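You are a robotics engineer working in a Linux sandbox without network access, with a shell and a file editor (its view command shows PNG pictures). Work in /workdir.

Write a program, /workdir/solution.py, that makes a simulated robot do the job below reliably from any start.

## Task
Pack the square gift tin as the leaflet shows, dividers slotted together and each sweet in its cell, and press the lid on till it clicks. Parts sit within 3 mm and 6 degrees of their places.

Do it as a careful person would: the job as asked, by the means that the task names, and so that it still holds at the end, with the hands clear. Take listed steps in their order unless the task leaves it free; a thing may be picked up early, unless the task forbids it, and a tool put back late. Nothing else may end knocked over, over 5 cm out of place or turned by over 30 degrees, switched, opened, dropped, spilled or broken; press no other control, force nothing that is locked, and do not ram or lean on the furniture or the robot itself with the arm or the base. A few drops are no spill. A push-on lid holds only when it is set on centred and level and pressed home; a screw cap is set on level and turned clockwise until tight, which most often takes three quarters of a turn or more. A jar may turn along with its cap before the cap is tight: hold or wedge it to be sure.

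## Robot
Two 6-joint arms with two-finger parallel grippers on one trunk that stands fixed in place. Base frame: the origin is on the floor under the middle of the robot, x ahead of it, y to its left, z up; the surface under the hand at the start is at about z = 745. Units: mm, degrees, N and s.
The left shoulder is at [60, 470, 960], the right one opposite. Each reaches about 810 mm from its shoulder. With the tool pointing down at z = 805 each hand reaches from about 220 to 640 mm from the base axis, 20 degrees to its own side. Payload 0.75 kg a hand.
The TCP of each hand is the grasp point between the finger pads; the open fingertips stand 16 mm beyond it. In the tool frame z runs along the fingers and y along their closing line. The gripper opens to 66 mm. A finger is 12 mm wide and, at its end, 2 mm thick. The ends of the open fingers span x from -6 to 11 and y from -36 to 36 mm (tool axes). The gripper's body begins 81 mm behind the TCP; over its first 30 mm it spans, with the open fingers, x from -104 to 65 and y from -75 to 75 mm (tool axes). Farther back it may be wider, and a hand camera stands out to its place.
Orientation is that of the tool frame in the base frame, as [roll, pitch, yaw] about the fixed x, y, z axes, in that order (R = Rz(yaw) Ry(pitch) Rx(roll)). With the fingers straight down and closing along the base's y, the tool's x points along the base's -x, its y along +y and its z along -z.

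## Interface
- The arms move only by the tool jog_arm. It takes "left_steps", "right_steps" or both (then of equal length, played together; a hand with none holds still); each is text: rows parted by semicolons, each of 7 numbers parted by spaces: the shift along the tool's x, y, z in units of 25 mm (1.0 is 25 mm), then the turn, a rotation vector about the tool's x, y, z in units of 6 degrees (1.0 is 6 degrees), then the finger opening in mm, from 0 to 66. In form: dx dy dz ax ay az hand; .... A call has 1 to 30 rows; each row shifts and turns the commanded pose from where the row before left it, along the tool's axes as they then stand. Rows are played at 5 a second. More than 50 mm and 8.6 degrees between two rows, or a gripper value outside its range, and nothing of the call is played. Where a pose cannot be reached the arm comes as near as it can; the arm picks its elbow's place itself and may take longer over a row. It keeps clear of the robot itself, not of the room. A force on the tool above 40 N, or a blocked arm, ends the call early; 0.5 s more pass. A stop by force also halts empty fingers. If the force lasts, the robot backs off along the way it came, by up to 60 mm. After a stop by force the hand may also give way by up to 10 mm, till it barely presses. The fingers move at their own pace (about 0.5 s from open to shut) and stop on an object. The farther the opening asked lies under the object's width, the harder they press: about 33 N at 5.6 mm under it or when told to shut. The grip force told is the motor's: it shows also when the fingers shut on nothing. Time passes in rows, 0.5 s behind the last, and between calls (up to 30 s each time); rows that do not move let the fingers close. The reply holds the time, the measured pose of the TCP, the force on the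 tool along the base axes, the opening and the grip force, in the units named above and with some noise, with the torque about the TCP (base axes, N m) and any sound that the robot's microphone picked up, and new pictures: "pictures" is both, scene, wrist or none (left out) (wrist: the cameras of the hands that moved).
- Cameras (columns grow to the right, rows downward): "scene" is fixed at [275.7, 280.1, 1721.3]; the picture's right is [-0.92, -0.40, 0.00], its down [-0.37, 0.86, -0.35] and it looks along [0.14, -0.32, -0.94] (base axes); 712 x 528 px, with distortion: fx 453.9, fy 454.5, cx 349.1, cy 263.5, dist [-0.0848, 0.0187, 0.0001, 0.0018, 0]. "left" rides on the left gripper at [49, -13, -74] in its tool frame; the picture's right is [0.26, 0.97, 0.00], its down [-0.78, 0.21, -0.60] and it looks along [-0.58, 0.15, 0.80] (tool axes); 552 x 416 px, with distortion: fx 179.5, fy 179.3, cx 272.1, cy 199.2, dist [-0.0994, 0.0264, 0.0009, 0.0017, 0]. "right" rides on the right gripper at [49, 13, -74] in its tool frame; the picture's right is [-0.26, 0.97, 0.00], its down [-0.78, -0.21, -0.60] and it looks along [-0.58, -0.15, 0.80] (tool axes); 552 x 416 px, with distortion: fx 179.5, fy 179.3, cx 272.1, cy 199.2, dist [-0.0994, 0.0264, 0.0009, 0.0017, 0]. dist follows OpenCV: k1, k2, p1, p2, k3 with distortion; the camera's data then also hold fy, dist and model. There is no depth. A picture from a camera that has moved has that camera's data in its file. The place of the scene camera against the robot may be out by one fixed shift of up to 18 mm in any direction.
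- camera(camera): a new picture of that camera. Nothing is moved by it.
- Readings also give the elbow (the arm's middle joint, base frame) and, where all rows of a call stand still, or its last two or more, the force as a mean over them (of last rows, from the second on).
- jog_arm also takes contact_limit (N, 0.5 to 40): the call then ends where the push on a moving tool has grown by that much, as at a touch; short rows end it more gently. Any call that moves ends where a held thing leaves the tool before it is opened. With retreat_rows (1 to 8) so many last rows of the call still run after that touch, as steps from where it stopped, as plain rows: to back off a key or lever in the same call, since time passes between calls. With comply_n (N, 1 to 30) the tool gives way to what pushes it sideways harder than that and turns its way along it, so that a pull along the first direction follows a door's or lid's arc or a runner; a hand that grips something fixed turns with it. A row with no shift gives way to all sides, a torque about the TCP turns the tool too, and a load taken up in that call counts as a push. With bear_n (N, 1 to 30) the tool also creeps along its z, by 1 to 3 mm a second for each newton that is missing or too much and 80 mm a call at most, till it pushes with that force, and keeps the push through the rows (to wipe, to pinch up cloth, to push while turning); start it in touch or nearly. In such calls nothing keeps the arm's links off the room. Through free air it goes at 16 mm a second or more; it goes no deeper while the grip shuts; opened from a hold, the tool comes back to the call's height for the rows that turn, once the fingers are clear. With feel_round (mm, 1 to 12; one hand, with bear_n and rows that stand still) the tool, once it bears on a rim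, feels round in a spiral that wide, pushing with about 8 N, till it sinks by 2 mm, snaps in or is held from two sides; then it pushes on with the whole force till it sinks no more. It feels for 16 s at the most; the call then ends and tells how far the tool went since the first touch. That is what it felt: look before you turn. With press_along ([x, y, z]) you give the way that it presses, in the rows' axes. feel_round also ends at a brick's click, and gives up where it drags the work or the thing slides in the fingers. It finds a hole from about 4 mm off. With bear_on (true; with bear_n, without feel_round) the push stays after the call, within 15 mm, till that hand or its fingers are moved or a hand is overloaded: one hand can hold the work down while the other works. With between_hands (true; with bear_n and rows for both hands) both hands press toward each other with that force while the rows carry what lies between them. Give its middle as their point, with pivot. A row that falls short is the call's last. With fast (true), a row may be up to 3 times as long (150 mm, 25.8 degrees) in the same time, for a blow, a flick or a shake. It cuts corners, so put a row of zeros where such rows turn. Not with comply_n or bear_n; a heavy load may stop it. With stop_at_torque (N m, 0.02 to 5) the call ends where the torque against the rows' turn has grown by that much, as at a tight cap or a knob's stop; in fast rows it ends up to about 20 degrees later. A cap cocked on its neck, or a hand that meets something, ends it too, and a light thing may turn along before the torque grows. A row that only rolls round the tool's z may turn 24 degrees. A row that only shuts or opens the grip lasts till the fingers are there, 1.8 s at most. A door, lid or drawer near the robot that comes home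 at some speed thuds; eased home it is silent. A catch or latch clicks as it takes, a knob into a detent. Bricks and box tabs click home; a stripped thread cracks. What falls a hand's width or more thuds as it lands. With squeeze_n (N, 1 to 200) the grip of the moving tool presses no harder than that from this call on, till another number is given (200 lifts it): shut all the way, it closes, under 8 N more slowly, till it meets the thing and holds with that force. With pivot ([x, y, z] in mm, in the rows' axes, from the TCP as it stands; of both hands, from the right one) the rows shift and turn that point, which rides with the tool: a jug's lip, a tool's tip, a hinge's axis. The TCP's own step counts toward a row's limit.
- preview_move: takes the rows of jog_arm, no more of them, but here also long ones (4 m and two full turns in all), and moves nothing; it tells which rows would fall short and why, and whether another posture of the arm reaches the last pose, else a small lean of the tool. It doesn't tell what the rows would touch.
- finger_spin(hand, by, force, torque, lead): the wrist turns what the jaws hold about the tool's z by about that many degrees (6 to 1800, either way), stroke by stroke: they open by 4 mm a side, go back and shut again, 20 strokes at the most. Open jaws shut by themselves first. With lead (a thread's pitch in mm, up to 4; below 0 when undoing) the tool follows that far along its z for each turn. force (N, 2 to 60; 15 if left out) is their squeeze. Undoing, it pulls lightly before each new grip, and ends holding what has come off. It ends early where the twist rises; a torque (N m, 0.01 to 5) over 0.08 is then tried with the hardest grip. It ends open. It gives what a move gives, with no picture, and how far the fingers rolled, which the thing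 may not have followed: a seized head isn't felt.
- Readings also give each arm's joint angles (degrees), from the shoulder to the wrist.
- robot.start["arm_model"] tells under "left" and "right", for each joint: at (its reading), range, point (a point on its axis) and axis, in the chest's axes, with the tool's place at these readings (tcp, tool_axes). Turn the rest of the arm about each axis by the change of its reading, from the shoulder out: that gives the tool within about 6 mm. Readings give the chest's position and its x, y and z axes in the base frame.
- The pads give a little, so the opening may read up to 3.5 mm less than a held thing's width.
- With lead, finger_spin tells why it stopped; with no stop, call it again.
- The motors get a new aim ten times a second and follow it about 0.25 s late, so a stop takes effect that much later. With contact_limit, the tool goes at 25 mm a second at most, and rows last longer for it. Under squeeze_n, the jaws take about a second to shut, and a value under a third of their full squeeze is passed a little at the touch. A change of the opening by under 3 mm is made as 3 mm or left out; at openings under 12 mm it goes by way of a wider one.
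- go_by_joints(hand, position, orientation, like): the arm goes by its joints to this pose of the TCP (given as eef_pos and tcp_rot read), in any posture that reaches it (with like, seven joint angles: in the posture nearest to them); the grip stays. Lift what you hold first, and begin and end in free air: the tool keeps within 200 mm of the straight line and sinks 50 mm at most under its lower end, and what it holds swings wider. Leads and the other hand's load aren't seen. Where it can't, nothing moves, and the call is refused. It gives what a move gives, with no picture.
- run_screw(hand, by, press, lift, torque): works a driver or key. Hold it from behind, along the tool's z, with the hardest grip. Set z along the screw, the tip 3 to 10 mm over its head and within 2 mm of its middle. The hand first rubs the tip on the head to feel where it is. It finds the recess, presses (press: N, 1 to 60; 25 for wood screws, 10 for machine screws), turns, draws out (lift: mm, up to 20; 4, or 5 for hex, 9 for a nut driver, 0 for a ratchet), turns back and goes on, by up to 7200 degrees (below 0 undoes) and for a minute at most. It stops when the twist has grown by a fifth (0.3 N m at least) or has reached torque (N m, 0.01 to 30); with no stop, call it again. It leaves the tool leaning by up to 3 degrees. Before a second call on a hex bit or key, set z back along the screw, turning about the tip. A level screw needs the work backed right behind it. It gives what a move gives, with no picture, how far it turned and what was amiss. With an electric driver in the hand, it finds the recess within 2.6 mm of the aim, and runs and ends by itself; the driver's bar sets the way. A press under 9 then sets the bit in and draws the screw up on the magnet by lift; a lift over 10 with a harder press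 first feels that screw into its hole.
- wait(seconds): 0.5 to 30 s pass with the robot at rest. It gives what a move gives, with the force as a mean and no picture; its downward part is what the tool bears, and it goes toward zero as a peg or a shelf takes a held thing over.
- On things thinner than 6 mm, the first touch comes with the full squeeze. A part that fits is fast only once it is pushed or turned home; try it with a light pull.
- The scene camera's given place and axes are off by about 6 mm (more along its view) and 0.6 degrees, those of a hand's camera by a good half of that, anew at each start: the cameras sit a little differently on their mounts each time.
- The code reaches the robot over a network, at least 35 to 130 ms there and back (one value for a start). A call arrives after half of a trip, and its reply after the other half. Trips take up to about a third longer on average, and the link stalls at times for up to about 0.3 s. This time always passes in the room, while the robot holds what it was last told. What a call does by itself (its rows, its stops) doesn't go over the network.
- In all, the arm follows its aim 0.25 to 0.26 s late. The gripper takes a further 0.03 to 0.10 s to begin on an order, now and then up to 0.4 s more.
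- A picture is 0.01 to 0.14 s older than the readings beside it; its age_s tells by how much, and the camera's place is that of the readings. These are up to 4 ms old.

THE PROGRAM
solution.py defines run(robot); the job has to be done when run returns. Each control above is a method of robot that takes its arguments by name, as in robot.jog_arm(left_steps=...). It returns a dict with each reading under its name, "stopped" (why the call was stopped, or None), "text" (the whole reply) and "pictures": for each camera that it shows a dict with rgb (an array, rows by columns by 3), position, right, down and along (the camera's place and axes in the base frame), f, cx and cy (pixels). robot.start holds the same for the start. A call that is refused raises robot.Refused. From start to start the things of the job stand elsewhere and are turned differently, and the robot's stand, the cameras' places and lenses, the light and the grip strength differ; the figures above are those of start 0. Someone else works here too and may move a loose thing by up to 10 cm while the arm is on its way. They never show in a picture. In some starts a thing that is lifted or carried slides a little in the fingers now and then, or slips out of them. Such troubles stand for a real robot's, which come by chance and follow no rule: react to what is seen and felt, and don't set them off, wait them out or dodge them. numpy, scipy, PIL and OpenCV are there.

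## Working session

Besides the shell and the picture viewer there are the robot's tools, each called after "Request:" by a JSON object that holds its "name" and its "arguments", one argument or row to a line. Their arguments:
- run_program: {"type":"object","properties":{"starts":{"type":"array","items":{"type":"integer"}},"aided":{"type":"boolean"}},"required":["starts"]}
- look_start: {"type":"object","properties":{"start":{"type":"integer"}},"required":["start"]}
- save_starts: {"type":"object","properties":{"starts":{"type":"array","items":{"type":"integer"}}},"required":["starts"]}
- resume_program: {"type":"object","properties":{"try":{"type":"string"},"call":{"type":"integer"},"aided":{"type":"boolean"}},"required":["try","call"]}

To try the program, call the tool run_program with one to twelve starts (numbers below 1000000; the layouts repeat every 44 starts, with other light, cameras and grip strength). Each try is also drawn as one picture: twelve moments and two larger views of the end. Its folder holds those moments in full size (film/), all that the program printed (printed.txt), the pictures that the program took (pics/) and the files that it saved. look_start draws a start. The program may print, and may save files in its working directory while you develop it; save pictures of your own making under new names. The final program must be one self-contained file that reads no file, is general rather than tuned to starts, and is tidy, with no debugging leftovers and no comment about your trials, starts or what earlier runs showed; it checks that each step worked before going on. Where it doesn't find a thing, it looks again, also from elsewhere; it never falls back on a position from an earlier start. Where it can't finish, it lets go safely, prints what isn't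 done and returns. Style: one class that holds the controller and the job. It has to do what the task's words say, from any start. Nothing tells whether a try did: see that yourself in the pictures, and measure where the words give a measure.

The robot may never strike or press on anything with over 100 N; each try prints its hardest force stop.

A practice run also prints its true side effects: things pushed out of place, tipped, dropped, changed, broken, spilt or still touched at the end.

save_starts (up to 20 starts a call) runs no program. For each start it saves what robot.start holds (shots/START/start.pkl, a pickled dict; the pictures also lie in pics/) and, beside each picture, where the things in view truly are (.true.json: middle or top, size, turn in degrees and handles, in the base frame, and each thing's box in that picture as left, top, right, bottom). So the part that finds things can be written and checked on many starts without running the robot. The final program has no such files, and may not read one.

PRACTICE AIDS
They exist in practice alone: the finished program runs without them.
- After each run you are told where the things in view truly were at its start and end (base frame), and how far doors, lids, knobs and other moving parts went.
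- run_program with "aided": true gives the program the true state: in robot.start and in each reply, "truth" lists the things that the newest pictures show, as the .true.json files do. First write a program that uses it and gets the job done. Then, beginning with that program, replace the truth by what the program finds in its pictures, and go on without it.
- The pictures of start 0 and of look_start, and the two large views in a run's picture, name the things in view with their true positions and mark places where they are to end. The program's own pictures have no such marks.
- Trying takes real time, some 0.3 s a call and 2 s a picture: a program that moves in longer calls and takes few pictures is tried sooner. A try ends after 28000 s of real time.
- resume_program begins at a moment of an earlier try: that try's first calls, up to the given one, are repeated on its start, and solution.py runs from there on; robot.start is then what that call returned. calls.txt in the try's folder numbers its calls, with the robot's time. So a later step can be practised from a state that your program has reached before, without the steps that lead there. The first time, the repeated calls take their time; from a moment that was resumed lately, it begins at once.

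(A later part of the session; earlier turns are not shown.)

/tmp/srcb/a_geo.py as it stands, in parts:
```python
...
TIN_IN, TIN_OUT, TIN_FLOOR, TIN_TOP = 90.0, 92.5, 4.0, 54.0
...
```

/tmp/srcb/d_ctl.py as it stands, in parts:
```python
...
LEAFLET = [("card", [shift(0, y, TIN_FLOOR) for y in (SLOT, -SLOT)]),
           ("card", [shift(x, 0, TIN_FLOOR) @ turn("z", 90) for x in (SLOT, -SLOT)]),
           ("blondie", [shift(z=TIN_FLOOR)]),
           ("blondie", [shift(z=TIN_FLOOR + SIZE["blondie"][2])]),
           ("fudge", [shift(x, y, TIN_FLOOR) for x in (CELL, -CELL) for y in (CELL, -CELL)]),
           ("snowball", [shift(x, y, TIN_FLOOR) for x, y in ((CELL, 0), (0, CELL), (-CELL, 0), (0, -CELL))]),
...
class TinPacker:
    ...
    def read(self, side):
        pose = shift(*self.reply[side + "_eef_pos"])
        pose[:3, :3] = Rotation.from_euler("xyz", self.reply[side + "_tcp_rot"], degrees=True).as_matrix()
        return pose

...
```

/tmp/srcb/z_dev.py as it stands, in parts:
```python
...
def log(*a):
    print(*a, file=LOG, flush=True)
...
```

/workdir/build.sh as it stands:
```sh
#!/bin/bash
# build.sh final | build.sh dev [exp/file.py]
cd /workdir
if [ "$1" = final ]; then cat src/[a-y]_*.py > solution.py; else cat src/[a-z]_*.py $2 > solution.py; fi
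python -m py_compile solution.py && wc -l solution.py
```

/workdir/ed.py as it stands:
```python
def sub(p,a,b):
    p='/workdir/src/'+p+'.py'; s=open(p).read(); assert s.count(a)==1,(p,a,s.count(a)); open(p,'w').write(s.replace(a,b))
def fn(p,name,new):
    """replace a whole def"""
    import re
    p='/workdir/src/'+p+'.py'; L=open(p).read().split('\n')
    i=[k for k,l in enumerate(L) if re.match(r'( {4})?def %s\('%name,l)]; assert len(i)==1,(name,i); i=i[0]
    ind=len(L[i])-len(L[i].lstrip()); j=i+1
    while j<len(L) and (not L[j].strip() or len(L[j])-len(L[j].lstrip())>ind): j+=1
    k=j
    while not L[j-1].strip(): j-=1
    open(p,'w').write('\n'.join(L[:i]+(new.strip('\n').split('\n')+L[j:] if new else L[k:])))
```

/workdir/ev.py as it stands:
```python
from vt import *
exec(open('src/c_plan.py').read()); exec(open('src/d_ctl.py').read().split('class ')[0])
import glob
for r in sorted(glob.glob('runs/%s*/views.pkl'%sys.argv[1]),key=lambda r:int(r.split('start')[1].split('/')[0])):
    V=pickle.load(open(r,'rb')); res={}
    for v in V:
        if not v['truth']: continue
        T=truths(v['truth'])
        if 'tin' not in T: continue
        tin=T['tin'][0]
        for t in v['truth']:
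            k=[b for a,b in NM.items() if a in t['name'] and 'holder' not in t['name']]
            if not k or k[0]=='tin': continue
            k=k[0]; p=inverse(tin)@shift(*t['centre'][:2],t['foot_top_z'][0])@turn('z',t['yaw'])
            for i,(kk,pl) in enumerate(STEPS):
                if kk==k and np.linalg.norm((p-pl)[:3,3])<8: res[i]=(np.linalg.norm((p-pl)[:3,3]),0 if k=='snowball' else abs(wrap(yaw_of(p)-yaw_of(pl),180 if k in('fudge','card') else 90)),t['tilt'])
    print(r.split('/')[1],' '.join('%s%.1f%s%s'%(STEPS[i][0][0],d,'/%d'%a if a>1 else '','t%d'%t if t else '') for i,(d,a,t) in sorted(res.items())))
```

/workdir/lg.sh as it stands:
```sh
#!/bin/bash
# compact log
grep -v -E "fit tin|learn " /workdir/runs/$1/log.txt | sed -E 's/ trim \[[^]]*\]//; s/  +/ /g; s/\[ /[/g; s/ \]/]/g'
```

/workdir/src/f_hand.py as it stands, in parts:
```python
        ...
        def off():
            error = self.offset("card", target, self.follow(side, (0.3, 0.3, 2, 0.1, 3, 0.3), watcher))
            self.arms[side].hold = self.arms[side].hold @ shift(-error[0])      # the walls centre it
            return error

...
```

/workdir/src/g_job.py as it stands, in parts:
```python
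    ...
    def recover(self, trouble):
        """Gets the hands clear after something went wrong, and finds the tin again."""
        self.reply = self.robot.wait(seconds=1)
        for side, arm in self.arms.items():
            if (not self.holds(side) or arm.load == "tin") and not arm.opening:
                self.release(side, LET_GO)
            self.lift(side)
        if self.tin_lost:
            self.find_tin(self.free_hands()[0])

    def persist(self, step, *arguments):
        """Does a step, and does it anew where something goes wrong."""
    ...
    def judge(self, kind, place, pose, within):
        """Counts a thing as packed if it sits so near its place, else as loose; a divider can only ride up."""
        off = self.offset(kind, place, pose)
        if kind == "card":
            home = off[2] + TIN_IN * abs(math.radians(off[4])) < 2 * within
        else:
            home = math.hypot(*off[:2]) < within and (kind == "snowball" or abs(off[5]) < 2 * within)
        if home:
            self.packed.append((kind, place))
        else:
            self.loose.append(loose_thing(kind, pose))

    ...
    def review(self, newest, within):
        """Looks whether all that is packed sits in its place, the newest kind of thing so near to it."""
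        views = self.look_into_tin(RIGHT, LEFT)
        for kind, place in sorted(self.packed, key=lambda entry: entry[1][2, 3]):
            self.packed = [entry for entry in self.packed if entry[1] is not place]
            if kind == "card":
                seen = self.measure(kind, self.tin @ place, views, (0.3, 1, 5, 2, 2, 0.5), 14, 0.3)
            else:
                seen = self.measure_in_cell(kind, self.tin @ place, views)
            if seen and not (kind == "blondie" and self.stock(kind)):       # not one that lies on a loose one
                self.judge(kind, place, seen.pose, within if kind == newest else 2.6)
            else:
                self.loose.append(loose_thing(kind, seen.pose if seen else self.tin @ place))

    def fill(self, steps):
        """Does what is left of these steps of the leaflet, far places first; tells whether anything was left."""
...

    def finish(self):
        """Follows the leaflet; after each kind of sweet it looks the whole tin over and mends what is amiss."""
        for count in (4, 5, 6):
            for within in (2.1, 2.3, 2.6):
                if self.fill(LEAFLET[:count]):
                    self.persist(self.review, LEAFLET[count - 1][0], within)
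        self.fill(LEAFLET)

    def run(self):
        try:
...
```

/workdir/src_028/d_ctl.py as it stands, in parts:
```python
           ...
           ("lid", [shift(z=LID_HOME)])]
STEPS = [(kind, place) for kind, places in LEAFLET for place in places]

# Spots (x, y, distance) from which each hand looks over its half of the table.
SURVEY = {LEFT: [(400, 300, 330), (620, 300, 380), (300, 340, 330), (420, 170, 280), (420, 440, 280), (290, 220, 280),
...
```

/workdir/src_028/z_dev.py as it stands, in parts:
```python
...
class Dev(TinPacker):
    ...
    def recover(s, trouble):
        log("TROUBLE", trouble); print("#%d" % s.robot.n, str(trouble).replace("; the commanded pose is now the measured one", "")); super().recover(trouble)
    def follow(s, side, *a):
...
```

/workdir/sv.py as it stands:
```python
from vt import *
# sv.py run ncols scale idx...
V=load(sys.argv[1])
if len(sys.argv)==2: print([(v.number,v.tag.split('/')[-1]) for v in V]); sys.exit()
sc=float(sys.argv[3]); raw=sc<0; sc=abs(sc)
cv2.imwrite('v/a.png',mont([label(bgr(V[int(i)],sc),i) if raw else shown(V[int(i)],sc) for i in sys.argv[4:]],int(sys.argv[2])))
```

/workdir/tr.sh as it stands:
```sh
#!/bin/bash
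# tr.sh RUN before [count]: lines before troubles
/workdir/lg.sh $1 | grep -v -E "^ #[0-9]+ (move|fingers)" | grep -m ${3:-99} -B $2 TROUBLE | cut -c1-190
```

Request:
{"name": "run_program", "arguments": {
  "starts": [132,133,134,135,136,137,138,139,140,141,142,143],
  "aided": true
}}

```text
start 132: the program ran to its end; ended at 1286 s after 705 calls; force stops 0; side effects: none; picture: runs/030_start132/film.png
truly, at the start (base frame, mm): square gift tin middle [523.0, 2.0, 772.0], turned -34.0 degrees; card divider middle [297.0, 256.0, 767.0], turned -70.0 degrees; card divider middle [334.0, 270.0, 767.0], turned -70.0 degrees; card divider middle [372.0, 284.0, 767.0], turned -70.0 degrees; card divider middle [410.0, 298.0, 767.0], turned -70.0 degrees; pecan fudge square middle [360.0, -211.0, 762.0], turned -101.0 degrees; pecan fudge square middle [417.0, -307.0, 762.0], turned -94.0 degrees; pecan fudge square middle [488.0, -220.0, 762.0], turned -87.0 degrees; pecan fudge square middle [479.0, -340.0, 762.0], turned -101.0 degrees; snowball cookie middle [355.0, -270.0, 765.0], turned -94.0 degrees; snowball cookie middle [422.0, -243.0, 765.0], turned -87.0 degrees; snowball cookie middle [483.0, -280.0, 765.0], turned -101.0 degrees; snowball cookie middle [544.0, -317.0, 765.0], turned -94.0 degrees; blondie square middle [351.0, -330.0, 758.0], turned -87.0 degrees; blondie square middle [549.0, -253.0, 758.0], turned -101.0 degrees; square tin lid middle [564.0, 267.0, 767.0], turned -93.0 degrees
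truly, at the end (base frame, mm): square gift tin middle [350.0, 3.0, 772.0], turned 0.0 degrees; square tin lid middle [350.0, 3.0, 808.0], turned -90.0 degrees; green gumdrop middle [362.0, 556.0, 770.0], turned -90.0 degrees; lollipop middle [482.0, 562.0, 781.0], turned -90.0 degrees; red gumdrop middle [422.0, 556.0, 770.0], turned -90.0 degrees; yellow gumdrop middle [392.0, 604.0, 770.0], turned -90.0 degrees; divider holder middle [352.0, 277.0, 753.0], turned -70.0 degrees; lollipop middle [547.0, 562.0, 781.0], turned -90.0 degrees; candy board middle [462.0, 580.0, 754.0], turned -90.0 degrees; oblong serving dish middle [451.0, -278.0, 750.0], turned -94.0 degrees; peppermint stick middle [514.0, 605.0, 768.0], turned -90.0 degrees; green tree cookie middle [402.0, 700.0, 788.0], turned -90.0 degrees; green tree cookie middle [452.0, 700.0, 788.0], turned -90.0 degrees; white tree cookie middle [502.0, 700.0, 796.0], turned -90.0 degrees; short slotted holder middle [477.0, 700.0, 753.0], turned -90.0 degrees; white tree cookie middle [552.0, 700.0, 796.0], turned -90.0 degrees
#298 the blondie is not where it was
The tin is packed and its lid has clicked.
calls 705 sim 1286 real 1775

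start 133: the program ran to its end; ended at 1313 s after 691 calls; force stops 0; side effects: none; picture: runs/030_start133/film.png
truly, at the start (base frame, mm): 
truly, at the end (base frame, mm): square gift tin middle [336.0, -3.0, 772.0], turned -91.0 degrees; square tin lid middle [336.0, -3.0, 808.0], turned -91.0 degrees; green gumdrop middle [362.0, 506.0, 770.0], turned -90.0 degrees; lollipop middle [482.0, 512.0, 781.0], turned -90.0 degrees; red gumdrop middle [422.0, 506.0, 770.0], turned -90.0 degrees; yellow gumdrop middle [392.0, 554.0, 770.0], turned -90.0 degrees; lollipop middle [547.0, 512.0, 781.0], turned -90.0 degrees; candy board middle [462.0, 530.0, 754.0], turned -90.0 degrees; oblong serving dish middle [451.0, -314.0, 750.0], turned -68.0 degrees; peppermint stick middle [514.0, 555.0, 768.0], turned -90.0 degrees; green tree cookie middle [402.0, 650.0, 788.0], turned -90.0 degrees; divider holder middle [349.0, 214.0, 753.0], turned -94.0 degrees; green tree cookie middle [452.0, 650.0, 788.0], turned -90.0 degrees; white tree cookie middle [502.0, 650.0, 796.0], turned -90.0 degrees; short slotted holder middle [477.0, 650.0, 753.0], turned -90.0 degrees; white tree cookie middle [552.0, 650.0, 796.0], turned -90.0 degrees
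The tin is packed and its lid has clicked.
calls 691 sim 1313 real 1752

start 134: the program ran to its end; ended at 1478 s after 800 calls; force stops 0; side effects: none; picture: runs/030_start134/film.png
truly, at the start (base frame, mm): square gift tin middle [470.0, 125.0, 772.0], turned -92.0 degrees; card divider middle [346.0, 359.0, 767.0], turned -106.0 degrees; card divider middle [384.0, 347.0, 767.0], turned -106.0 degrees; card divider middle [423.0, 336.0, 767.0], turned -106.0 degrees; card divider middle [461.0, 325.0, 767.0], turned -106.0 degrees; pecan fudge square middle [331.0, -105.0, 762.0], turned -78.0 degrees; pecan fudge square middle [421.0, -172.0, 762.0], turned -71.0 degrees; pecan fudge square middle [452.0, -64.0, 762.0], turned -64.0 degrees; pecan fudge square middle [490.0, -178.0, 762.0], turned -78.0 degrees; snowball cookie middle [350.0, -162.0, 765.0], turned -71.0 degrees; snowball cookie middle [400.0, -111.0, 765.0], turned -64.0 degrees; snowball cookie middle [471.0, -121.0, 765.0], turned -78.0 degrees; snowball cookie middle [542.0, -131.0, 765.0], turned -71.0 degrees; blondie square middle [369.0, -219.0, 758.0], turned -64.0 degrees; blondie square middle [521.0, -70.0, 758.0], turned -78.0 degrees; square tin lid middle [698.0, 428.0, 767.0], turned -160.0 degrees
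truly, at the end (base frame, mm): square gift tin middle [328.0, 118.0, 772.0], turned -89.0 degrees; square tin lid middle [328.0, 118.0, 808.0], turned -179.0 degrees; divider holder middle [402.0, 342.0, 753.0], turned -107.0 degrees; green gumdrop middle [362.0, 656.0, 770.0], turned -90.0 degrees; lollipop middle [482.0, 662.0, 781.0], turned -90.0 degrees; red gumdrop middle [422.0, 656.0, 770.0], turned -90.0 degrees; lollipop middle [547.0, 662.0, 781.0], turned -90.0 degrees; yellow gumdrop middle [392.0, 704.0, 770.0], turned -90.0 degrees; candy board middle [462.0, 680.0, 754.0], turned -90.0 degrees; peppermint stick middle [514.0, 705.0, 768.0], turned -90.0 degrees; oblong serving dish middle [441.0, -131.0, 750.0], turned -71.0 degrees; green tree cookie middle [402.0, 800.0, 788.0], turned -90.0 degrees; green tree cookie middle [452.0, 800.0, 788.0], turned -90.0 degrees
The tin is packed and its lid has clicked.
calls 800 sim 1478 real 1976

start 135: the program ran to its end; ended at 1356 s after 713 calls; force stops 0; side effects: none; picture: runs/030_start135/film.png
truly, at the start (base frame, mm): square gift tin middle [491.0, 98.0, 772.0], turned 36.0 degrees; card divider middle [334.0, 415.0, 767.0], turned -119.0 degrees; card divider middle [369.0, 396.0, 767.0], turned -119.0 degrees; card divider middle [404.0, 377.0, 767.0], turned -119.0 degrees; card divider middle [439.0, 357.0, 767.0], turned -119.0 degrees; pecan fudge square middle [373.0, -199.0, 762.0], turned -79.0 degrees; pecan fudge square middle [463.0, -267.0, 762.0], turned -72.0 degrees; pecan fudge square middle [495.0, -160.0, 762.0], turned -65.0 degrees; pecan fudge square middle [532.0, -274.0, 762.0], turned -79.0 degrees; snowball cookie middle [392.0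, -256.0, 765.0], turned -72.0 degrees; snowball cookie middle [443.0, -206.0, 765.0], turned -65.0 degrees; snowball cookie middle [514.0, -217.0, 765.0], turned -79.0 degrees; snowball cookie middle [584.0, -227.0, 765.0], turned -72.0 degrees; blondie square middle [411.0, -314.0, 758.0], turned -65.0 degrees; blondie square middle [565.0, -167.0, 758.0], turned -79.0 degrees; square tin lid middle [656.0, 380.0, 767.0], turned 165.0 degrees
truly, at the end (base frame, mm): square gift tin middle [328.0, 1.0, 772.0], turned 2.0 degrees; square tin lid middle [328.0, 1.0, 808.0], turned 92.0 degrees; divider holder middle [386.0, 387.0, 753.0], turned -119.0 degrees; green gumdrop middle [362.0, 606.0, 770.0], turned -90.0 degrees; lollipop middle [482.0, 612.0, 781.0], turned -90.0 degrees; red gumdrop middle [422.0, 606.0, 770.0], turned -90.0 degrees; yellow gumdrop middle [392.0, 654.0, 770.0], turned -90.0 degrees; lollipop middle [547.0, 612.0, 781.0], turned -90.0 degrees; candy board middle [462.0, 630.0, 754.0], turned -90.0 degrees; oblong serving dish middle [483.0, -227.0, 750.0], turned -72.0 degrees; peppermint stick middle [514.0, 655.0, 768.0], turned -90.0 degrees; green tree cookie middle [402.0, 750.0, 788.0], turned -90.0 degrees; green tree cookie middle [452.0, 750.0, 788.0], turned -90.0 degrees; white tree cookie middle [502.0, 750.0, 796.0], turned -90.0 degrees; short slotted holder middle [477.0, 750.0, 753.0], turned -90.0 degrees; white tree cookie middle [552.0, 750.0, 796.0], turned -90.0 degrees
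The tin is packed and its lid has clicked.
calls 713 sim 1356 real 1820

start 136: the program ran to its end; ended at 1564 s after 822 calls; force stops 0; side effects: none; picture: runs/030_start136/film.png
truly, at the start (base frame, mm): square gift tin middle [474.0, 56.0, 772.0], turned 1.0 degrees; card divider middle [402.0, 268.0, 767.0], turned -80.0 degrees; card divider middle [442.0, 275.0, 767.0], turned -80.0 degrees; card divider middle [481.0, 282.0, 767.0], turned -80.0 degrees; card divider middle [520.0, 289.0, 767.0], turned -80.0 degrees; pecan fudge square middle [449.0, -123.0, 762.0], turned -112.0 degrees; pecan fudge square middle [487.0, -229.0, 762.0], turned -105.0 degrees; pecan fudge square middle [572.0, -156.0, 762.0], turned -98.0 degrees; pecan fudge square middle [541.0, -272.0, 762.0], turned -112.0 degrees; snowball cookie middle [433.0, -181.0, 765.0], turned -105.0 degrees; snowball cookie middle [503.0, -167.0, 765.0], turned -98.0 degrees; snowball cookie middle [557.0, -214.0, 765.0], turned -112.0 degrees; snowball cookie middle [610.0, -262.0, 765.0], turned -105.0 degrees; blondie square middle [418.0, -239.0, 758.0], turned -98.0 degrees; blondie square middle [627.0, -200.0, 758.0], turned -112.0 degrees; square tin lid middle [661.0, 310.0, 767.0], turned -93.0 degrees
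truly, at the end (base frame, mm): square gift tin middle [417.0, 45.0, 772.0], turned 0.0 degrees; square tin lid middle [417.0, 45.0, 808.0], turned -90.0 degrees; green gumdrop middle [462.0, 556.0, 770.0], turned -90.0 degrees; red gumdrop middle [522.0, 556.0, 770.0], turned -90.0 degrees; divider holder middle [460.0, 278.0, 753.0], turned -80.0 degrees; yellow gumdrop middle [492.0, 604.0, 770.0], turned -90.0 degrees; lollipop middle [582.0, 562.0, 781.0], turned -90.0 degrees; candy board middle [562.0, 580.0, 754.0], turned -90.0 degrees; lollipop middle [647.0, 562.0, 781.0], turned -90.0 degrees; oblong serving dish middle [526.0, -206.0, 750.0], turned -105.0 degrees; green tree cookie middle [502.0, 700.0, 788.0], turned -90.0 degrees; peppermint stick middle [614.0, 605.0, 768.0], turned -90.0 degrees; green tree cookie middle [552.0, 700.0, 788.0], turned -90.0 degrees; white tree cookie middle [602.0, 700.0, 796.0], turned -90.0 degrees; short slotted holder middle [577.0, 700.0, 753.0], turned -90.0 degrees
#346 the left arm stopped: stopped in row 8 (left hand): the held thing left the tool
The tin is packed and its lid has clicked.
calls 822 sim 1564 real 2050

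start 137: the program ran to its end; ended at 1241 s after 683 calls; force stops 0; side effects: none; picture: runs/030_start137/film.png
truly, at the start (base frame, mm): square gift tin middle [454.0, 76.0, 772.0], turned -14.0 degrees; card divider middle [281.0, 309.0, 767.0], turned -84.0 degrees; card divider middle [320.0, 314.0, 767.0], turned -84.0 degrees; card divider middle [360.0, 318.0, 767.0], turned -84.0 degrees; card divider middle [400.0, 323.0, 767.0], turned -84.0 degrees; pecan fudge square middle [407.0, -132.0, 762.0], turned -111.0 degrees; pecan fudge square middle [447.0, -237.0, 762.0], turned -104.0 degrees; pecan fudge square middle [531.0, -163.0, 762.0], turned -97.0 degrees; pecan fudge square middle [502.0, -280.0, 762.0], turned -111.0 degrees; snowball cookie middle [393.0, -191.0, 765.0], turned -104.0 degrees; snowball cookie middle [462.0, -175.0, 765.0], turned -97.0 degrees; snowball cookie middle [517.0, -221.0, 765.0], turned -111.0 degrees; snowball cookie middle [571.0, -268.0, 765.0], turned -104.0 degrees; blondie square middle [378.0, -249.0, 758.0], turned -97.0 degrees; blondie square middle [587.0, -206.0, 758.0], turned -111.0 degrees; square tin lid middle [550.0, 316.0, 767.0], turned -90.0 degrees
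truly, at the end (base frame, mm): square gift tin middle [339.0, 38.0, 772.0], turned 2.0 degrees; square tin lid middle [339.0, 38.0, 808.0], turned -88.0 degrees; divider holder middle [338.0, 316.0, 753.0], turned -83.0 degrees; green gumdrop middle [362.0, 606.0, 770.0], turned -90.0 degrees; red gumdrop middle [422.0, 606.0, 770.0], turned -90.0 degrees; lollipop middle [482.0, 612.0, 781.0], turned -90.0 degrees; yellow gumdrop middle [392.0, 654.0, 770.0], turned -90.0 degrees; lollipop middle [547.0, 612.0, 781.0], turned -90.0 degrees; candy board middle [462.0, 630.0, 754.0], turned -90.0 degrees; oblong serving dish middle [486.0, -214.0, 750.0], turned -104.0 degrees; peppermint stick middle [514.0, 655.0, 768.0], turned -90.0 degrees; green tree cookie middle [402.0, 750.0, 788.0], turned -90.0 degrees; green tree cookie middle [452.0, 750.0, 788.0], turned -90.0 degrees; white tree cookie middle [502.0, 750.0, 796.0], turned -90.0 degrees; short slotted holder middle [477.0, 750.0, 753.0], turned -90.0 degrees; white tree cookie middle [552.0, 750.0, 796.0], turned -90.0 degrees
The tin is packed and its lid has clicked.
calls 683 sim 1241 real 1679

start 138: the program ran to its end; ended at 1381 s after 742 calls; force stops 0; side effects: none; picture: runs/030_start138/film.png
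truly, at the start (base frame, mm): 
truly, at the end (base frame, mm): square gift tin middle [388.0, 12.0, 772.0], turned 0.0 degrees; square tin lid middle [388.0, 12.0, 808.0], turned -90.0 degrees; divider holder middle [419.0, 324.0, 753.0], turned -96.0 degrees; green gumdrop middle [412.0, 606.0, 770.0], turned -90.0 degrees; red gumdrop middle [472.0, 606.0, 770.0], turned -90.0 degrees; lollipop middle [532.0, 612.0, 781.0], turned -90.0 degrees; yellow gumdrop middle [442.0, 654.0, 770.0], turned -90.0 degrees; candy board middle [512.0, 630.0, 754.0], turned -90.0 degrees; oblong serving dish middle [516.0, -231.0, 750.0], turned -92.0 degrees; lollipop middle [597.0, 612.0, 781.0], turned -90.0 degrees; peppermint stick middle [564.0, 655.0, 768.0], turned -90.0 degrees; green tree cookie middle [452.0, 750.0, 788.0], turned -90.0 degrees; green tree cookie middle [502.0, 750.0, 788.0], turned -90.0 degrees; white tree cookie middle [552.0, 750.0, 796.0], turned -90.0 degrees; short slotted holder middle [527.0, 750.0, 753.0], turned -90.0 degrees
#697 the lid is not where it was
The tin is packed and its lid has clicked.
calls 742 sim 1381 real 1880

start 139: the program ran to its end; ended at 1372 s after 720 calls; force stops 0; side effects: none; picture: runs/030_start139/film.png
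truly, at the start (base frame, mm): square gift tin middle [522.0, 40.0, 772.0], turned -80.0 degrees; card divider middle [312.0, 281.0, 767.0], turned -101.0 degrees; card divider middle [351.0, 273.0, 767.0], turned -101.0 degrees; card divider middle [390.0, 266.0, 767.0], turned -101.0 degrees; card divider middle [429.0, 258.0, 767.0], turned -101.0 degrees; pecan fudge square middle [397.0, -217.0, 762.0], turned -94.0 degrees; pecan fudge square middle [465.0, -306.0, 762.0], turned -87.0 degrees; pecan fudge square middle [525.0, -212.0, 762.0], turned -80.0 degrees; pecan fudge square middle [530.0, -332.0, 762.0], turned -94.0 degrees; snowball cookie middle [400.0, -277.0, 765.0], turned -87.0 degrees; snowball cookie middle [462.0, -242.0, 765.0], turned -80.0 degrees; snowball cookie middle [528.0, -272.0, 765.0], turned -94.0 degrees; snowball cookie middle [593.0, -301.0, 765.0], turned -87.0 degrees; blondie square middle [402.0, -337.0, 758.0], turned -80.0 degrees; blondie square middle [590.0, -237.0, 758.0], turned -94.0 degrees; square tin lid middle [595.0, 323.0, 767.0], turned -80.0 degrees
truly, at the end (base frame, mm): square gift tin middle [340.0, 1.0, 772.0], turned -88.0 degrees; square tin lid middle [340.0, 1.0, 808.0], turned -88.0 degrees; green gumdrop middle [362.0, 556.0, 770.0], turned -90.0 degrees; lollipop middle [482.0, 562.0, 781.0], turned -90.0 degrees; red gumdrop middle [422.0, 556.0, 770.0], turned -90.0 degrees; divider holder middle [370.0, 270.0, 753.0], turned -101.0 degrees; yellow gumdrop middle [392.0, 604.0, 770.0], turned -90.0 degrees; lollipop middle [547.0, 562.0, 781.0], turned -90.0 degrees; candy board middle [462.0, 580.0, 754.0], turned -90.0 degrees; oblong serving dish middle [496.0, -273.0, 750.0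], turned -87.0 degrees; peppermint stick middle [514.0, 605.0, 768.0], turned -90.0 degrees; green tree cookie middle [402.0, 700.0, 788.0], turned -90.0 degrees; green tree cookie middle [452.0, 700.0, 788.0], turned -90.0 degrees; white tree cookie middle [502.0, 700.0, 796.0], turned -90.0 degrees; short slotted holder middle [477.0, 700.0, 753.0], turned -90.0 degrees; white tree cookie middle [552.0, 700.0, 796.0], turned -90.0 degrees
The tin is packed and its lid has clicked.
calls 720 sim 1372 real 1826

start 140: the program ran to its end; ended at 1362 s after 732 calls; force stops 0; side effects: none; picture: runs/030_start140/film.png
truly, at the start (base frame, mm): square gift tin middle [504.0, 65.0, 772.0], turned -84.0 degrees; card divider middle [306.0, 340.0, 767.0], turned -101.0 degrees; card divider middle [345.0, 333.0, 767.0], turned -101.0 degrees; card divider middle [384.0, 325.0, 767.0], turned -101.0 degrees; card divider middle [423.0, 318.0, 767.0], turned -101.0 degrees; pecan fudge square middle [402.0, -165.0, 762.0], turned -106.0 degrees; pecan fudge square middle [451.0, -266.0, 762.0], turned -99.0 degrees; pecan fudge square middle [528.0, -184.0, 762.0], turned -92.0 degrees; pecan fudge square middle [510.0, -303.0, 762.0], turned -106.0 degrees; snowball cookie middle [393.0, -224.0, 765.0], turned -99.0 degrees; snowball cookie middle [461.0, -202.0, 765.0], turned -92.0 degrees; snowball cookie middle [519.0, -243.0, 765.0], turned -106.0 degrees; snowball cookie middle [578.0, -284.0, 765.0], turned -99.0 degrees; blondie square middle [384.0, -284.0, 758.0], turned -92.0 degrees; blondie square middle [587.0, -221.0, 758.0], turned -106.0 degrees; square tin lid middle [645.0, 408.0, 767.0], turned -90.0 degrees
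truly, at the end (base frame, mm): square gift tin middle [342.0, 11.0, 772.0], turned -90.0 degrees; square tin lid middle [342.0, 11.0, 808.0], turned 180.0 degrees; divider holder middle [363.0, 329.0, 753.0], turned -101.0 degrees; green gumdrop middle [362.0, 606.0, 770.0], turned -90.0 degrees; lollipop middle [482.0, 612.0, 781.0], turned -90.0 degrees; red gumdrop middle [422.0, 606.0, 770.0], turned -90.0 degrees; yellow gumdrop middle [392.0, 654.0, 770.0], turned -90.0 degrees; lollipop middle [547.0, 612.0, 781.0], turned -90.0 degrees; candy board middle [462.0, 630.0, 754.0], turned -90.0 degrees; oblong serving dish middle [488.0, -239.0, 750.0], turned -99.0 degrees; peppermint stick middle [514.0, 655.0, 768.0], turned -90.0 degrees; green tree cookie middle [402.0, 750.0, 788.0], turned -90.0 degrees; green tree cookie middle [452.0, 750.0, 788.0], turned -90.0 degrees; white tree cookie middle [502.0, 750.0, 796.0], turned -90.0 degrees; short slotted holder middle [477.0, 750.0, 753.0], turned -90.0 degrees; white tree cookie middle [552.0, 750.0, 796.0], turned -90.0 degrees
The tin is packed and its lid has clicked.
calls 732 sim 1362 real 1826

start 141: the program ran to its end; ended at 1358 s after 729 calls; force stops 0; side effects: none; picture: runs/030_start141/film.png
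truly, at the start (base frame, mm): square gift tin middle [427.0, -123.0, 772.0], turned -91.0 degrees; card divider middle [288.0, 194.0, 767.0], turned -87.0 degrees; card divider middle [327.0, 196.0, 767.0], turned -87.0 degrees; card divider middle [367.0, 198.0, 767.0], turned -87.0 degrees; card divider middle [407.0, 200.0, 767.0], turned -87.0 degrees; pecan fudge square middle [410.0, -321.0, 762.0], turned -92.0 degrees; pecan fudge square middle [481.0, -407.0, 762.0], turned -85.0 degrees; pecan fudge square middle [537.0, -310.0, 762.0], turned -78.0 degrees; pecan fudge square middle [548.0, -429.0, 762.0], turned -92.0 degrees; snowball cookie middle [415.0, -381.0, 765.0], turned -85.0 degrees; snowball cookie middle [476.0, -343.0, 765.0], turned -78.0 degrees; snowball cookie middle [542.0, -370.0, 765.0], turned -92.0 degrees; snowball cookie middle [609.0, -396.0, 765.0], turned -85.0 degrees; blondie square middle [420.0, -440.0, 758.0], turned -78.0 degrees; blondie square middle [603.0, -332.0, 758.0], turned -92.0 degrees; square tin lid middle [543.0, 118.0, 767.0], turned -88.0 degrees
truly, at the end (base frame, mm): square gift tin middle [313.0, -84.0, 772.0], turned -92.0 degrees; square tin lid middle [313.0, -84.0, 808.0], turned -92.0 degrees; green gumdrop middle [362.0, 456.0, 770.0], turned -90.0 degrees; lollipop middle [482.0, 462.0, 781.0], turned -90.0 degrees; red gumdrop middle [422.0, 456.0, 770.0], turned -90.0 degrees; yellow gumdrop middle [392.0, 504.0, 770.0], turned -90.0 degrees; candy board middle [462.0, 480.0, 754.0], turned -90.0 degrees; lollipop middle [547.0, 462.0, 781.0], turned -90.0 degrees; green tree cookie middle [402.0, 600.0, 788.0], turned -90.0 degrees; peppermint stick middle [514.0, 505.0, 768.0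], turned -90.0 degrees; green tree cookie middle [452.0, 600.0, 788.0], turned -90.0 degrees; oblong serving dish middle [511.0, -372.0, 750.0], turned -85.0 degrees; white tree cookie middle [502.0, 600.0, 796.0], turned -90.0 degrees; short slotted holder middle [477.0, 600.0, 753.0], turned -90.0 degrees; white tree cookie middle [552.0, 600.0, 796.0], turned -90.0 degrees; divider holder middle [346.0, 198.0, 753.0], turned -87.0 degrees
#271 the tin is not where it was
The tin is packed and its lid has clicked.
calls 729 sim 1358 real 1846

start 142: the program ran to its end; ended at 1510 s after 814 calls; force stops 0; side effects: none; picture: runs/030_start142/film.png
truly, at the start (base frame, mm): square gift tin middle [550.0, 34.0, 772.0], turned -63.0 degrees; card divider middle [396.0, 319.0, 767.0], turned -93.0 degrees; card divider middle [436.0, 317.0, 767.0], turned -93.0 degrees; card divider middle [476.0, 314.0, 767.0], turned -93.0 degrees; card divider middle [515.0, 312.0, 767.0], turned -93.0 degrees; pecan fudge square middle [485.0, -197.0, 762.0], turned -94.0 degrees; pecan fudge square middle [553.0, -286.0, 762.0], turned -87.0 degrees; pecan fudge square middle [613.0, -192.0, 762.0], turned -80.0 degrees; pecan fudge square middle [618.0, -311.0, 762.0], turned -94.0 degrees; snowball cookie middle [487.0, -257.0, 765.0], turned -87.0 degrees; snowball cookie middle [550.0, -222.0, 765.0], turned -80.0 degrees; snowball cookie middle [615.0, -252.0, 765.0], turned -94.0 degrees; snowball cookie middle [681.0, -281.0, 765.0], turned -87.0 degrees; blondie square middle [490.0, -317.0, 758.0], turned -80.0 degrees; blondie square middle [678.0, -217.0, 758.0], turned -94.0 degrees; square tin lid middle [651.0, 330.0, 767.0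], turned -94.0 degrees
truly, at the end (base frame, mm): square gift tin middle [417.0, 27.0, 772.0], turned -91.0 degrees; square tin lid middle [417.0, 27.0, 808.0], turned -91.0 degrees; green gumdrop middle [462.0, 556.0, 770.0], turned -90.0 degrees; divider holder middle [454.0, 316.0, 753.0], turned -94.0 degrees; red gumdrop middle [522.0, 556.0, 770.0], turned -90.0 degrees; yellow gumdrop middle [492.0, 604.0, 770.0], turned -90.0 degrees; lollipop middle [582.0, 562.0, 781.0], turned -90.0 degrees; candy board middle [562.0, 580.0, 754.0], turned -90.0 degrees; lollipop middle [647.0, 562.0, 781.0], turned -90.0 degrees; green tree cookie middle [502.0, 700.0, 788.0], turned -90.0 degrees; peppermint stick middle [614.0, 605.0, 768.0], turned -90.0 degrees; oblong serving dish middle [583.0, -253.0, 750.0], turned -87.0 degrees; green tree cookie middle [552.0, 700.0, 788.0], turned -90.0 degrees; white tree cookie middle [602.0, 700.0, 796.0], turned -90.0 degrees; short slotted holder middle [577.0, 700.0, 753.0], turned -90.0 degrees
The tin is packed and its lid has clicked.
calls 814 sim 1510 real 1993

start 143: the program ran to its end; ended at 1431 s after 763 calls; force stops 0; side effects: none; picture: runs/030_start143/film.png
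truly, at the start (base frame, mm): 
truly, at the end (base frame, mm): square gift tin middle [377.0, 11.0, 772.0], turned -90.0 degrees; square tin lid middle [377.0, 11.0, 808.0], turned -90.0 degrees; green gumdrop middle [412.0, 556.0, 770.0], turned -90.0 degrees; red gumdrop middle [472.0, 556.0, 770.0], turned -90.0 degrees; divider holder middle [385.0, 271.0, 753.0], turned -89.0 degrees; lollipop middle [532.0, 562.0, 781.0], turned -90.0 degrees; yellow gumdrop middle [442.0, 604.0, 770.0], turned -90.0 degrees; candy board middle [512.0, 580.0, 754.0], turned -90.0 degrees; lollipop middle [597.0, 562.0, 781.0], turned -90.0 degrees; oblong serving dish middle [521.0, -267.0, 750.0], turned -84.0 degrees; peppermint stick middle [564.0, 605.0, 768.0], turned -90.0 degrees; green tree cookie middle [452.0, 700.0, 788.0], turned -90.0 degrees; green tree cookie middle [502.0, 700.0, 788.0], turned -90.0 degrees; white tree cookie middle [552.0, 700.0, 796.0], turned -90.0 degrees; short slotted holder middle [527.0, 700.0, 753.0], turned -90.0 degrees; white tree cookie middle [602.0, 700.0, 796.0], turned -90.0 degrees
The tin is packed and its lid has clicked.
calls 763 sim 1431 real 1877
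```

```bash
cd /workdir; python ev.py 030; python bias.py 030; python rv2.py 030; for r in runs/030*; do echo $r $(grep -c PICK $r/log.txt); done | tr '\n' ' '
```

```text
030_start132 c0.0 c1.4 c0.0t180 c1.0t176 b1.0 b0.0 f1.4 f1.4 f1.4 f1.4/2 s0.0 s0.0 s1.4 s0.0 l1.5
030_start133 c1.1 c0.5 c1.1t180 c0.5t179 b1.0 b1.0 f0.1/2 f1.1 f0.1 f1.0 s0.0 s1.5 s1.0 s1.0 l1.5
030_start134 c1.1 c0.5 c0.5t180 c0.5t177 b0.0 b0.0 f1.5 f1.5 f1.5 f1.0 s1.0 s0.0 s0.0 s1.5 l1.5
030_start135 c1.0 c0.1 c1.0t179 c0.1t180 b1.0 b0.0 f0.1 f0.1 f1.1 f0.1 s0.1 s1.0 s1.5 s1.3 l1.5
030_start136 c0.0 c0.0 c1.4t179 c0.0t180 b1.4 b1.0 f2.0 f1.4 f1.4 f1.0 s1.4 s1.4 s1.0 s1.0 l1.5
030_start137 c1.0 c1.4 c0.1t176 c1.4t179 b0.0 b1.0 f0.1 f1.1 f0.9 f1.1 s1.0 s0.1 s1.5 s0.1 l1.5
030_start138 c1.0 c1.4 c1.4t178 c1.0t180 b1.0 b0.0 f2.2 f1.0 f1.0 f1.0 s2.0 s2.0 s0.0 s1.0 l1.5
030_start139 c0.5 c0.5 c0.5t180 c0.5/2t179 b0.0 b1.4 f0.1 f0.1 f2.2 f0.1/2 s1.0 s1.4 s1.0 s1.0 l1.5
030_start140 c1.4 c1.4 c1.4t180 c1.0t180 b1.4 b1.0 f1.0 f1.0 f0.0 f1.4/4 s0.0 s0.0 s1.0 s1.0 l1.8
030_start141 c1.0 c0.1 c0.1t180 c1.0t179 b0.0 b1.0 f1.0 f1.1 f0.9/2 f1.3/2 s0.9 s1.4 s1.4 s0.1 l1.8
030_start142 c1.1 c0.5 c0.5t178 c0.5t180 b1.0 b1.4 f2.0 f1.1 f1.9 f1.0 s1.4 s1.4 s1.0 s1.5 l1.8t1
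030_start143 c1.4 c1.0 c1.0t179 c1.4t176 b1.0 b1.0 f0.0 f1.0 f1.0/1 f1.4/3 s1.4 s1.0 s0.0 s1.0 l1.5
blondie left up1                   n  4 off [0.58 0.22] [0.44 0.37] review-judge [-0.66  0.1 ] [0.09 0.14] res sd [0.26 0.57] tin [0.15 0.1 ] [0.17 0.07] z 31.7
blondie right up0                  n 12 off [ 0.59 -0.17] [0.49 0.42] review-judge [-0.53  0.12] [0.23 0.19] res sd [0.58 0.34] tin [ 0.05 -0.07] [0.41 0.31] z 11.3
blondie right up1                  n 12 off [0.42 0.23] [0.84 0.67] review-judge [-0.73  0.13] [0.28 0.28] res sd [0.88 0.72] tin [ 0.32 -0.05] [0.44 0.3 ] z 30.1
fudge left wallx -1 wally 1        n 15 off [-0.02 -0.44] [0.39 0.61] review-judge [-0.26 -0.02] [0.14 0.15] res sd [0.33 0.57] tin [-0.08  0.26] [0.4  0.44] z 14.9
fudge right wallx -1 wally 0       n 14 off [0.29 0.02] [0.44 0.73] review-judge [0. 0.] [0. 0.] res sd [0.32 0.44] tin [0.03 0.11] [0.2 0.4] z 14.1
fudge right wallx -1 wally 1       n 32 off [-0.14 -0.32] [0.49 0.85] review-judge [-0.3   0.06] [0.22 0.2 ] res sd [0.43 0.98] tin [-0.11  0.35] [0.32 0.48] z 15.4
fudge right wallx 1 wally 1        n  3 off [ 0.08 -0.14] [0.13 0.7 ] review-judge [ 0.09 -0.01] [0.07 0.04] res sd [0.18 0.68] tin [-0.05  0.3 ] [0.24 0.44] z 16.5
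snowball left wallx -1 wally 0     n  4 off [0.56 0.19] [0.33 0.15] review-judge [-1.1   0.09] [0.07 0.09] res sd [0.07 0.26] tin [0.05 0.  ] [0.17 0.28] z 12.7
snowball left wallx 1 wally 0      n  3 off [-0.09  0.45] [0.57 0.64] review-judge [-0.17  0.07] [0.12 0.08] res sd [0.33 0.09] tin [-0.04  0.16] [0.12 0.12] z 13.3
snowball right wallx -1 wally 0    n 28 off [ 0.57 -0.12] [0.56 0.48] review-judge [-0.51  0.23] [0.21 0.2 ] res sd [0.32 0.48] tin [ 0.15 -0.09] [0.36 0.49] z 13.1
snowball right wallx 1 wally 0     n 19 off [0.25 0.43] [0.71 0.7 ] review-judge [0.1  0.22] [0.24 0.18] res sd [0.52 0.57] tin [ 0.02 -0.06] [0.34 0.28] z 14.2
('blondie', 4.0) 12 base x,y, outward, |review|, |true| [-0.33  0.07  0.    0.64  0.85] [0.39 0.39 0.   0.19 0.52]
('blondie', 22.0) 12 base x,y, outward, |review|, |true| [-0.18 -0.03  0.    0.87  0.87] [0.42 0.42 0.   0.46 0.57]
('fudge', 4.0) 48 base x,y, outward, |review|, |true| [-0.22  0.15  0.15  0.81  0.95] [0.53 0.64 0.53 0.42 0.65]
('snowball', 4.0) 48 base x,y, outward, |review|, |true| [-0.28  0.08  0.14  0.74  0.85] [0.51 0.5  0.41 0.36 0.61]
[0.86 1.11 1.23 1.39 1.44 1.48 1.49 1.62 1.66 1.74 1.88 1.97]
runs/030_start132 18 runs/030_start133 17 runs/030_start134 21 runs/030_start135 17 runs/030_start136 22 runs/030_start137 17 runs/030_start138 20 runs/030_start139 18 runs/030_start140 18 runs/030_start141 18 runs/030_start142 20 runs/030_start143 20 
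```

```bash
cd /workdir && cp -r src src_030 && cat > /tmp/cr.py <<'EOF'
import re,glob,numpy as np
A=[];S=[]
for f in sorted(glob.glob('runs/0[23][890]*/log.txt')):
    if f[5:8] not in('028','029','030'): continue
    for l in open(f):
        b=[x.replace(',',' ').split() for x in re.findall(r'\[([^]]*)\]',l)]
        if 'fit card' in l: n=len(b[0]); sh=float(l.split()[-1]); cnt=int(l.split()[-2])
        if 'OFFSET card' in l and n>4:
            o=np.array(b[1],float); A.append(o[2]+90*abs(np.radians(o[4]))); S.append((sh,cnt,abs(o[3])))
print(len(A),np.percentile(A,[0,10,50,90,99,100]).round(2)); print(np.percentile(S,[0,1,10,50,90,100],axis=0).round(2))
EOF
python /tmp/cr.py; ./tr.sh 030_start132 14; grep -h TROUBLE runs/02[5689]*/log.txt runs/030*/log.txt | sed 's/row [0-9]*//' | sort | uniq -c
```

```text
472 [-2.95 -0.98 -0.35  0.2   0.77  1.1 ]
[[4.9000e-01 2.5500e+02 1.0000e-02]
 [5.4000e-01 3.0581e+02 4.0000e-02]
 [6.2000e-01 3.5600e+02 2.1000e-01]
 [7.6000e-01 4.3400e+02 6.8000e-01]
 [9.1000e-01 5.4390e+02 2.2100e+00]
 [9.9000e-01 6.9700e+02 5.0800e+00]]
 fit card [96, 97] at [308. 7.5 766.7] -91.1 d [0.3 -0. 0.5 -0. 0.4 0.2] n 70 0.73
 follow card in tin [31.5 -0.68 22.1] [-0.14 0.43 90.07] tip [1.53 -0.06 11.94]
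 OFFSET card [30. 0. 4.] [-0.68 -1.5 18.1 -0.14 0.43 0.07]
 fit card [98, 99] at [311.2 1.9 759.4] -91.7 d [0.1 0. 1.5 -0. -3.1 -0.3] n 60 0.67
 follow card in tin [30.39 1.22 14.88] [0.46 -4.05 89.53] tip [1.35 -0.06 10.42]
 OFFSET card [30. 0. 4.] [1.22 -0.39 10.88 0.44 -4.06 -0.45]
 fit card [100, 101] at [313. 0.5 750.1] -91.2 d [0.3 -0.2 1.8 -0. 0.5 0.1] n 51 0.76
 follow card in tin [29.85 0.05 5.6] [0.47 -0.23 89.82] tip [2.23 0.16 8.67]
 OFFSET card [30. 0. 4.] [0.05 0.15 1.6 0.47 -0.23 -0.18]
SNAP 288 ('blondie', array([0., 0., 4.])) t 566
 PICK right blondie [540. -258.] [0. 0.] cost 2.3 lean 0 roll 0 0 yaw -12 turn 0 notch 0.00
 fit blondie [102] at [539.6 -258.1 748.6] 78.1 d [0. 0. 0. 0. 0. 0.] n 0 0.00
 fit blondie [103] at [539.6 -258.1 748.6] 78.1 d [0. -0. 0. 0. 0. 0.] n 0 0.00
 fit blondie [104] at [539.6 -258.1 748.6] 78.1 d [0. -0. 0. 0. 0. 0.] n 0 0.00
TROUBLE the blondie is not where it was
      2 TROUBLE the blondie is not where it was
      1 TROUBLE the card is not where it was
      1 TROUBLE the divider hangs on the rim
      1 TROUBLE the divider has not gone home
      5 TROUBLE the fudge is not where it was
      2 TROUBLE the left arm stopped: stopped in  (left hand): the held thing left the tool; the commanded pose is now the measured one
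      5 TROUBLE the lid is not where it was
     11 TROUBLE the right arm stopped: stopped in  (right hand): the held thing left the tool; the commanded pose is now the measured one
      3 TROUBLE the snowball is not where it was
      3 TROUBLE the tin is not where it was
```

```bash
cd /workdir && cat > /tmp/e2.py <<'EOF'
from ed import *
sub('g_job','home = off[2] + TIN_IN * abs(math.radians(off[4])) < 2 * within','home = off[2] + TIN_IN * abs(math.radians(off[4])) < within')
sub('g_job','within if kind == newest else 2.6)','within if kind == newest else LIMITS[-1])')
fn('g_job','finish','''
    def finish(self):
        """Follows the leaflet; after each kind of thing it looks the whole tin over and mends what is amiss."""
        for count in (2, 4, 5, 6):
            for within in LIMITS:
                if self.fill(LEAFLET[:count]):
                    self.persist(self.review, LEAFLET[count - 1][0], within)
        self.fill(LEAFLET)
''')
sub('d_ctl','''STEPS = [(kind, place) for kind, places in LEAFLET for place in places]
''','''STEPS = [(kind, place) for kind, places in LEAFLET for place in places]
LIMITS = 2.0, 2.2, 2.5              # how far off its place a thing may be at its first check, and at later ones
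''')
sub('g_job','''        self.reply = self.robot.wait(seconds=1)
''','''        print(f"Trying again: {trouble}.")
        self.reply = self.robot.wait(seconds=1)
''')
sub('z_dev','''print("#%d" % s.robot.n, str(trouble).replace("; the commanded pose is now the measured one", ""));''','''print("#%d" % s.robot.n, end=" ");''')
EOF
PYTHONPATH=.:$PYTHONPATH python /tmp/e2.py && ./build.sh dev; awk 'length>120{print FILENAME": "FNR": "length}' src/[a-y]_*.py; ./tr.sh 029_start113 8; grep -l "has not gone home" runs/0[23]*/log.txt
```

```text
1767 solution.py
 follow card in tin [29.62 -1.32 3.81] [0.05 0.38 -90.14] tip [1.3 -0.03 14.26]
 OFFSET card [30. 0. 4.] [1.32 -0.38 -0.19 0.05 0.38 -0.14]
SNAP 254 ('card', array([-30., 0., 4.])) t 523
 PICK left card [386. 211.] [-30. 0.] cost 2.6 lean 4 roll 0 0 yaw -83 turn 0 notch 0.00
 fit card [89] at [387.5 214.9 753.1] 95.0 d [4. -2. -0. 0. -0. -2.] n 36 0.59
 fit card [90] at [387.7 214.9 753.2] 94.8 d [-0. -0.2 0. 0. -0. -0.1] n 10 0.38
 fit card [91] at [388.6 215. 753.1] 95.8 d [0. -1.1 0. 0. -0. 0.9] n 6 0.32
 fit card [92] at [387.4 214.9 753.2] 94.8 d [0. 0. 0. 0. -0. -0.1] n 14 0.40
TROUBLE the card is not where it was
--
 fit card [101] at [387.4 215.6 753.1] 94.9 d [0. 0.1 0. 0. -0. -0.1] n 16 0.47
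 fit card [102, 103] at [351.1 -32.4 812.9] 1.4 d [-1.3 0.4 -2.8 -0. -0.4 0.1] n 63 0.91
 follow card in tin [-31.4 -4.57 67.99] [-0.05 -0.4 -89.94] tip [1.18 -0.39 16.27]
 fit card [105, 106] at [343.5 -30.1 800.3] 1.7 d [-0.1 -0.2 1.1 0. 0.9 0.2] n 71 0.89
 follow card in tin [-29.24 0.48 55.72] [0.19 -3.9 -89.08] tip [1.02 -0.2 15.16]
 fit card [107, 108] at [340.9 -30.5 793.7] 1.1 d [-0.3 -0. 1.2 0. -0.7 -0.] n 78 0.91
 follow card in tin [-29.33 0.21 48.99] [-0.18 -1.82 -89.19] tip [0.99 -0.15 14.]
 OFFSET card [-30. 0. 4.] [-0.21 0.67 44.99 -0.16 -1.82 0.8]
TROUBLE the divider hangs on the rim
runs/021_start19/log.txt
runs/022_start14/log.txt
runs/022_start21/log.txt
runs/028_start95/log.txt
```

```bash
cd /workdir && python sv.py 029_start113 2 1.3 89 90 92 101; cat > /tmp/lc.py <<'EOF'
import re,glob,numpy as np
A=[]
for f in sorted(glob.glob('runs/0[23][5689]*/log.txt')+glob.glob('runs/030*/log.txt')):
    L=open(f).read().split('\n'); k=None
    for l in L:
        if 'PICK' in l: k=l.split()[2]; i=0
        if k and ' fit '+k in l:
            i+=1; A.append((k,i,float(l.split()[-1]),int(l.split()[-2]),f[5:-8]))
        if 'fingers' in l and '(0,)' in l or 'TROUBLE' in l: k=None
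for k in('card','blondie','snowball','lid'):
    for i in(1,2):
        print(k,i,sorted([a[2:] for a in A if a[0]==k and a[1]==i])[:9])
EOF
python /tmp/lc.py
```

```text
card 1 [(0.55, 41, '026_start69'), (0.57, 38, '026_start67'), (0.58, 42, '026_start57'), (0.59, 36, '029_start113'), (0.6, 37, '029_start113'), (0.6, 39, '030_start141'), (0.6, 43, '026_start57'), (0.62, 40, '029_start113'), (0.65, 39, '025_start70')]
card 2 [(0.36, 9, '029_start113'), (0.38, 10, '029_start113'), (0.42, 11, '029_start113'), (0.48, 11, '029_start113'), (0.51, 30, '026_start57'), (0.58, 35, '026_start57'), (0.59, 35, '026_start69'), (0.6, 25, '028_start97'), (0.61, 34, '025_start70')]
blondie 1 [(0.0, 0, '025_start70'), (0.0, 0, '030_start132'), (0.63, 52, '026_start92'), (0.66, 51, '030_start136'), (0.71, 59, '025_start72'), (0.71, 59, '025_start72'), (0.71, 59, '026_start92'), (0.71, 59, '026_start92'), (0.71, 59, '026_start92')]
blondie 2 [(0.0, 0, '030_start132'), (0.05, 5, '025_start70'), (0.52, 43, '026_start92'), (0.54, 45, '025_start68'), (0.54, 45, '028_start95'), (0.54, 45, '028_start95'), (0.55, 46, '025_start65'), (0.57, 47, '025_start72'), (0.57, 47, '028_start95')]
snowball 1 [(0.0, 0, '025_start68'), (0.0, 0, '028_start99'), (0.52, 31, '026_start92'), (0.53, 31, '026_start92'), (0.56, 33, '029_start116'), (0.57, 33, '026_start57'), (0.58, 32, '025_start65'), (0.6, 33, '028_start100'), (0.6, 36, '025_start48')]
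snowball 2 [(0.0, 0, '025_start68'), (0.0, 0, '028_start99'), (0.11, 6, '026_start75'), (0.57, 32, '025_start65'), (0.58, 34, '026_start92'), (0.59, 32, '028_start93'), (0.6, 29, '026_start92'), (0.61, 33, '026_start73'), (0.61, 34, '030_start136')]
lid 1 [(0.04, 8, '025_start61'), (0.16, 29, '030_start138'), (0.17, 37, '026_start89'), (0.22, 50, '026_start88'), (0.43, 91, '026_start69'), (0.79, 156, '025_start72'), (0.8, 138, '026_start92'), (0.82, 172, '025_start60'), (0.84, 158, '030_start134')]
lid 2 [(0.07, 14, '025_start61'), (0.15, 29, '030_start138'), (0.27, 60, '026_start89'), (0.3, 71, '026_start88'), (0.44, 97, '026_start69'), (0.78, 118, '026_start92'), (0.8, 130, '025_start72'), (0.8, 148, '025_start60'), (0.82, 135, '026_start89')]
```

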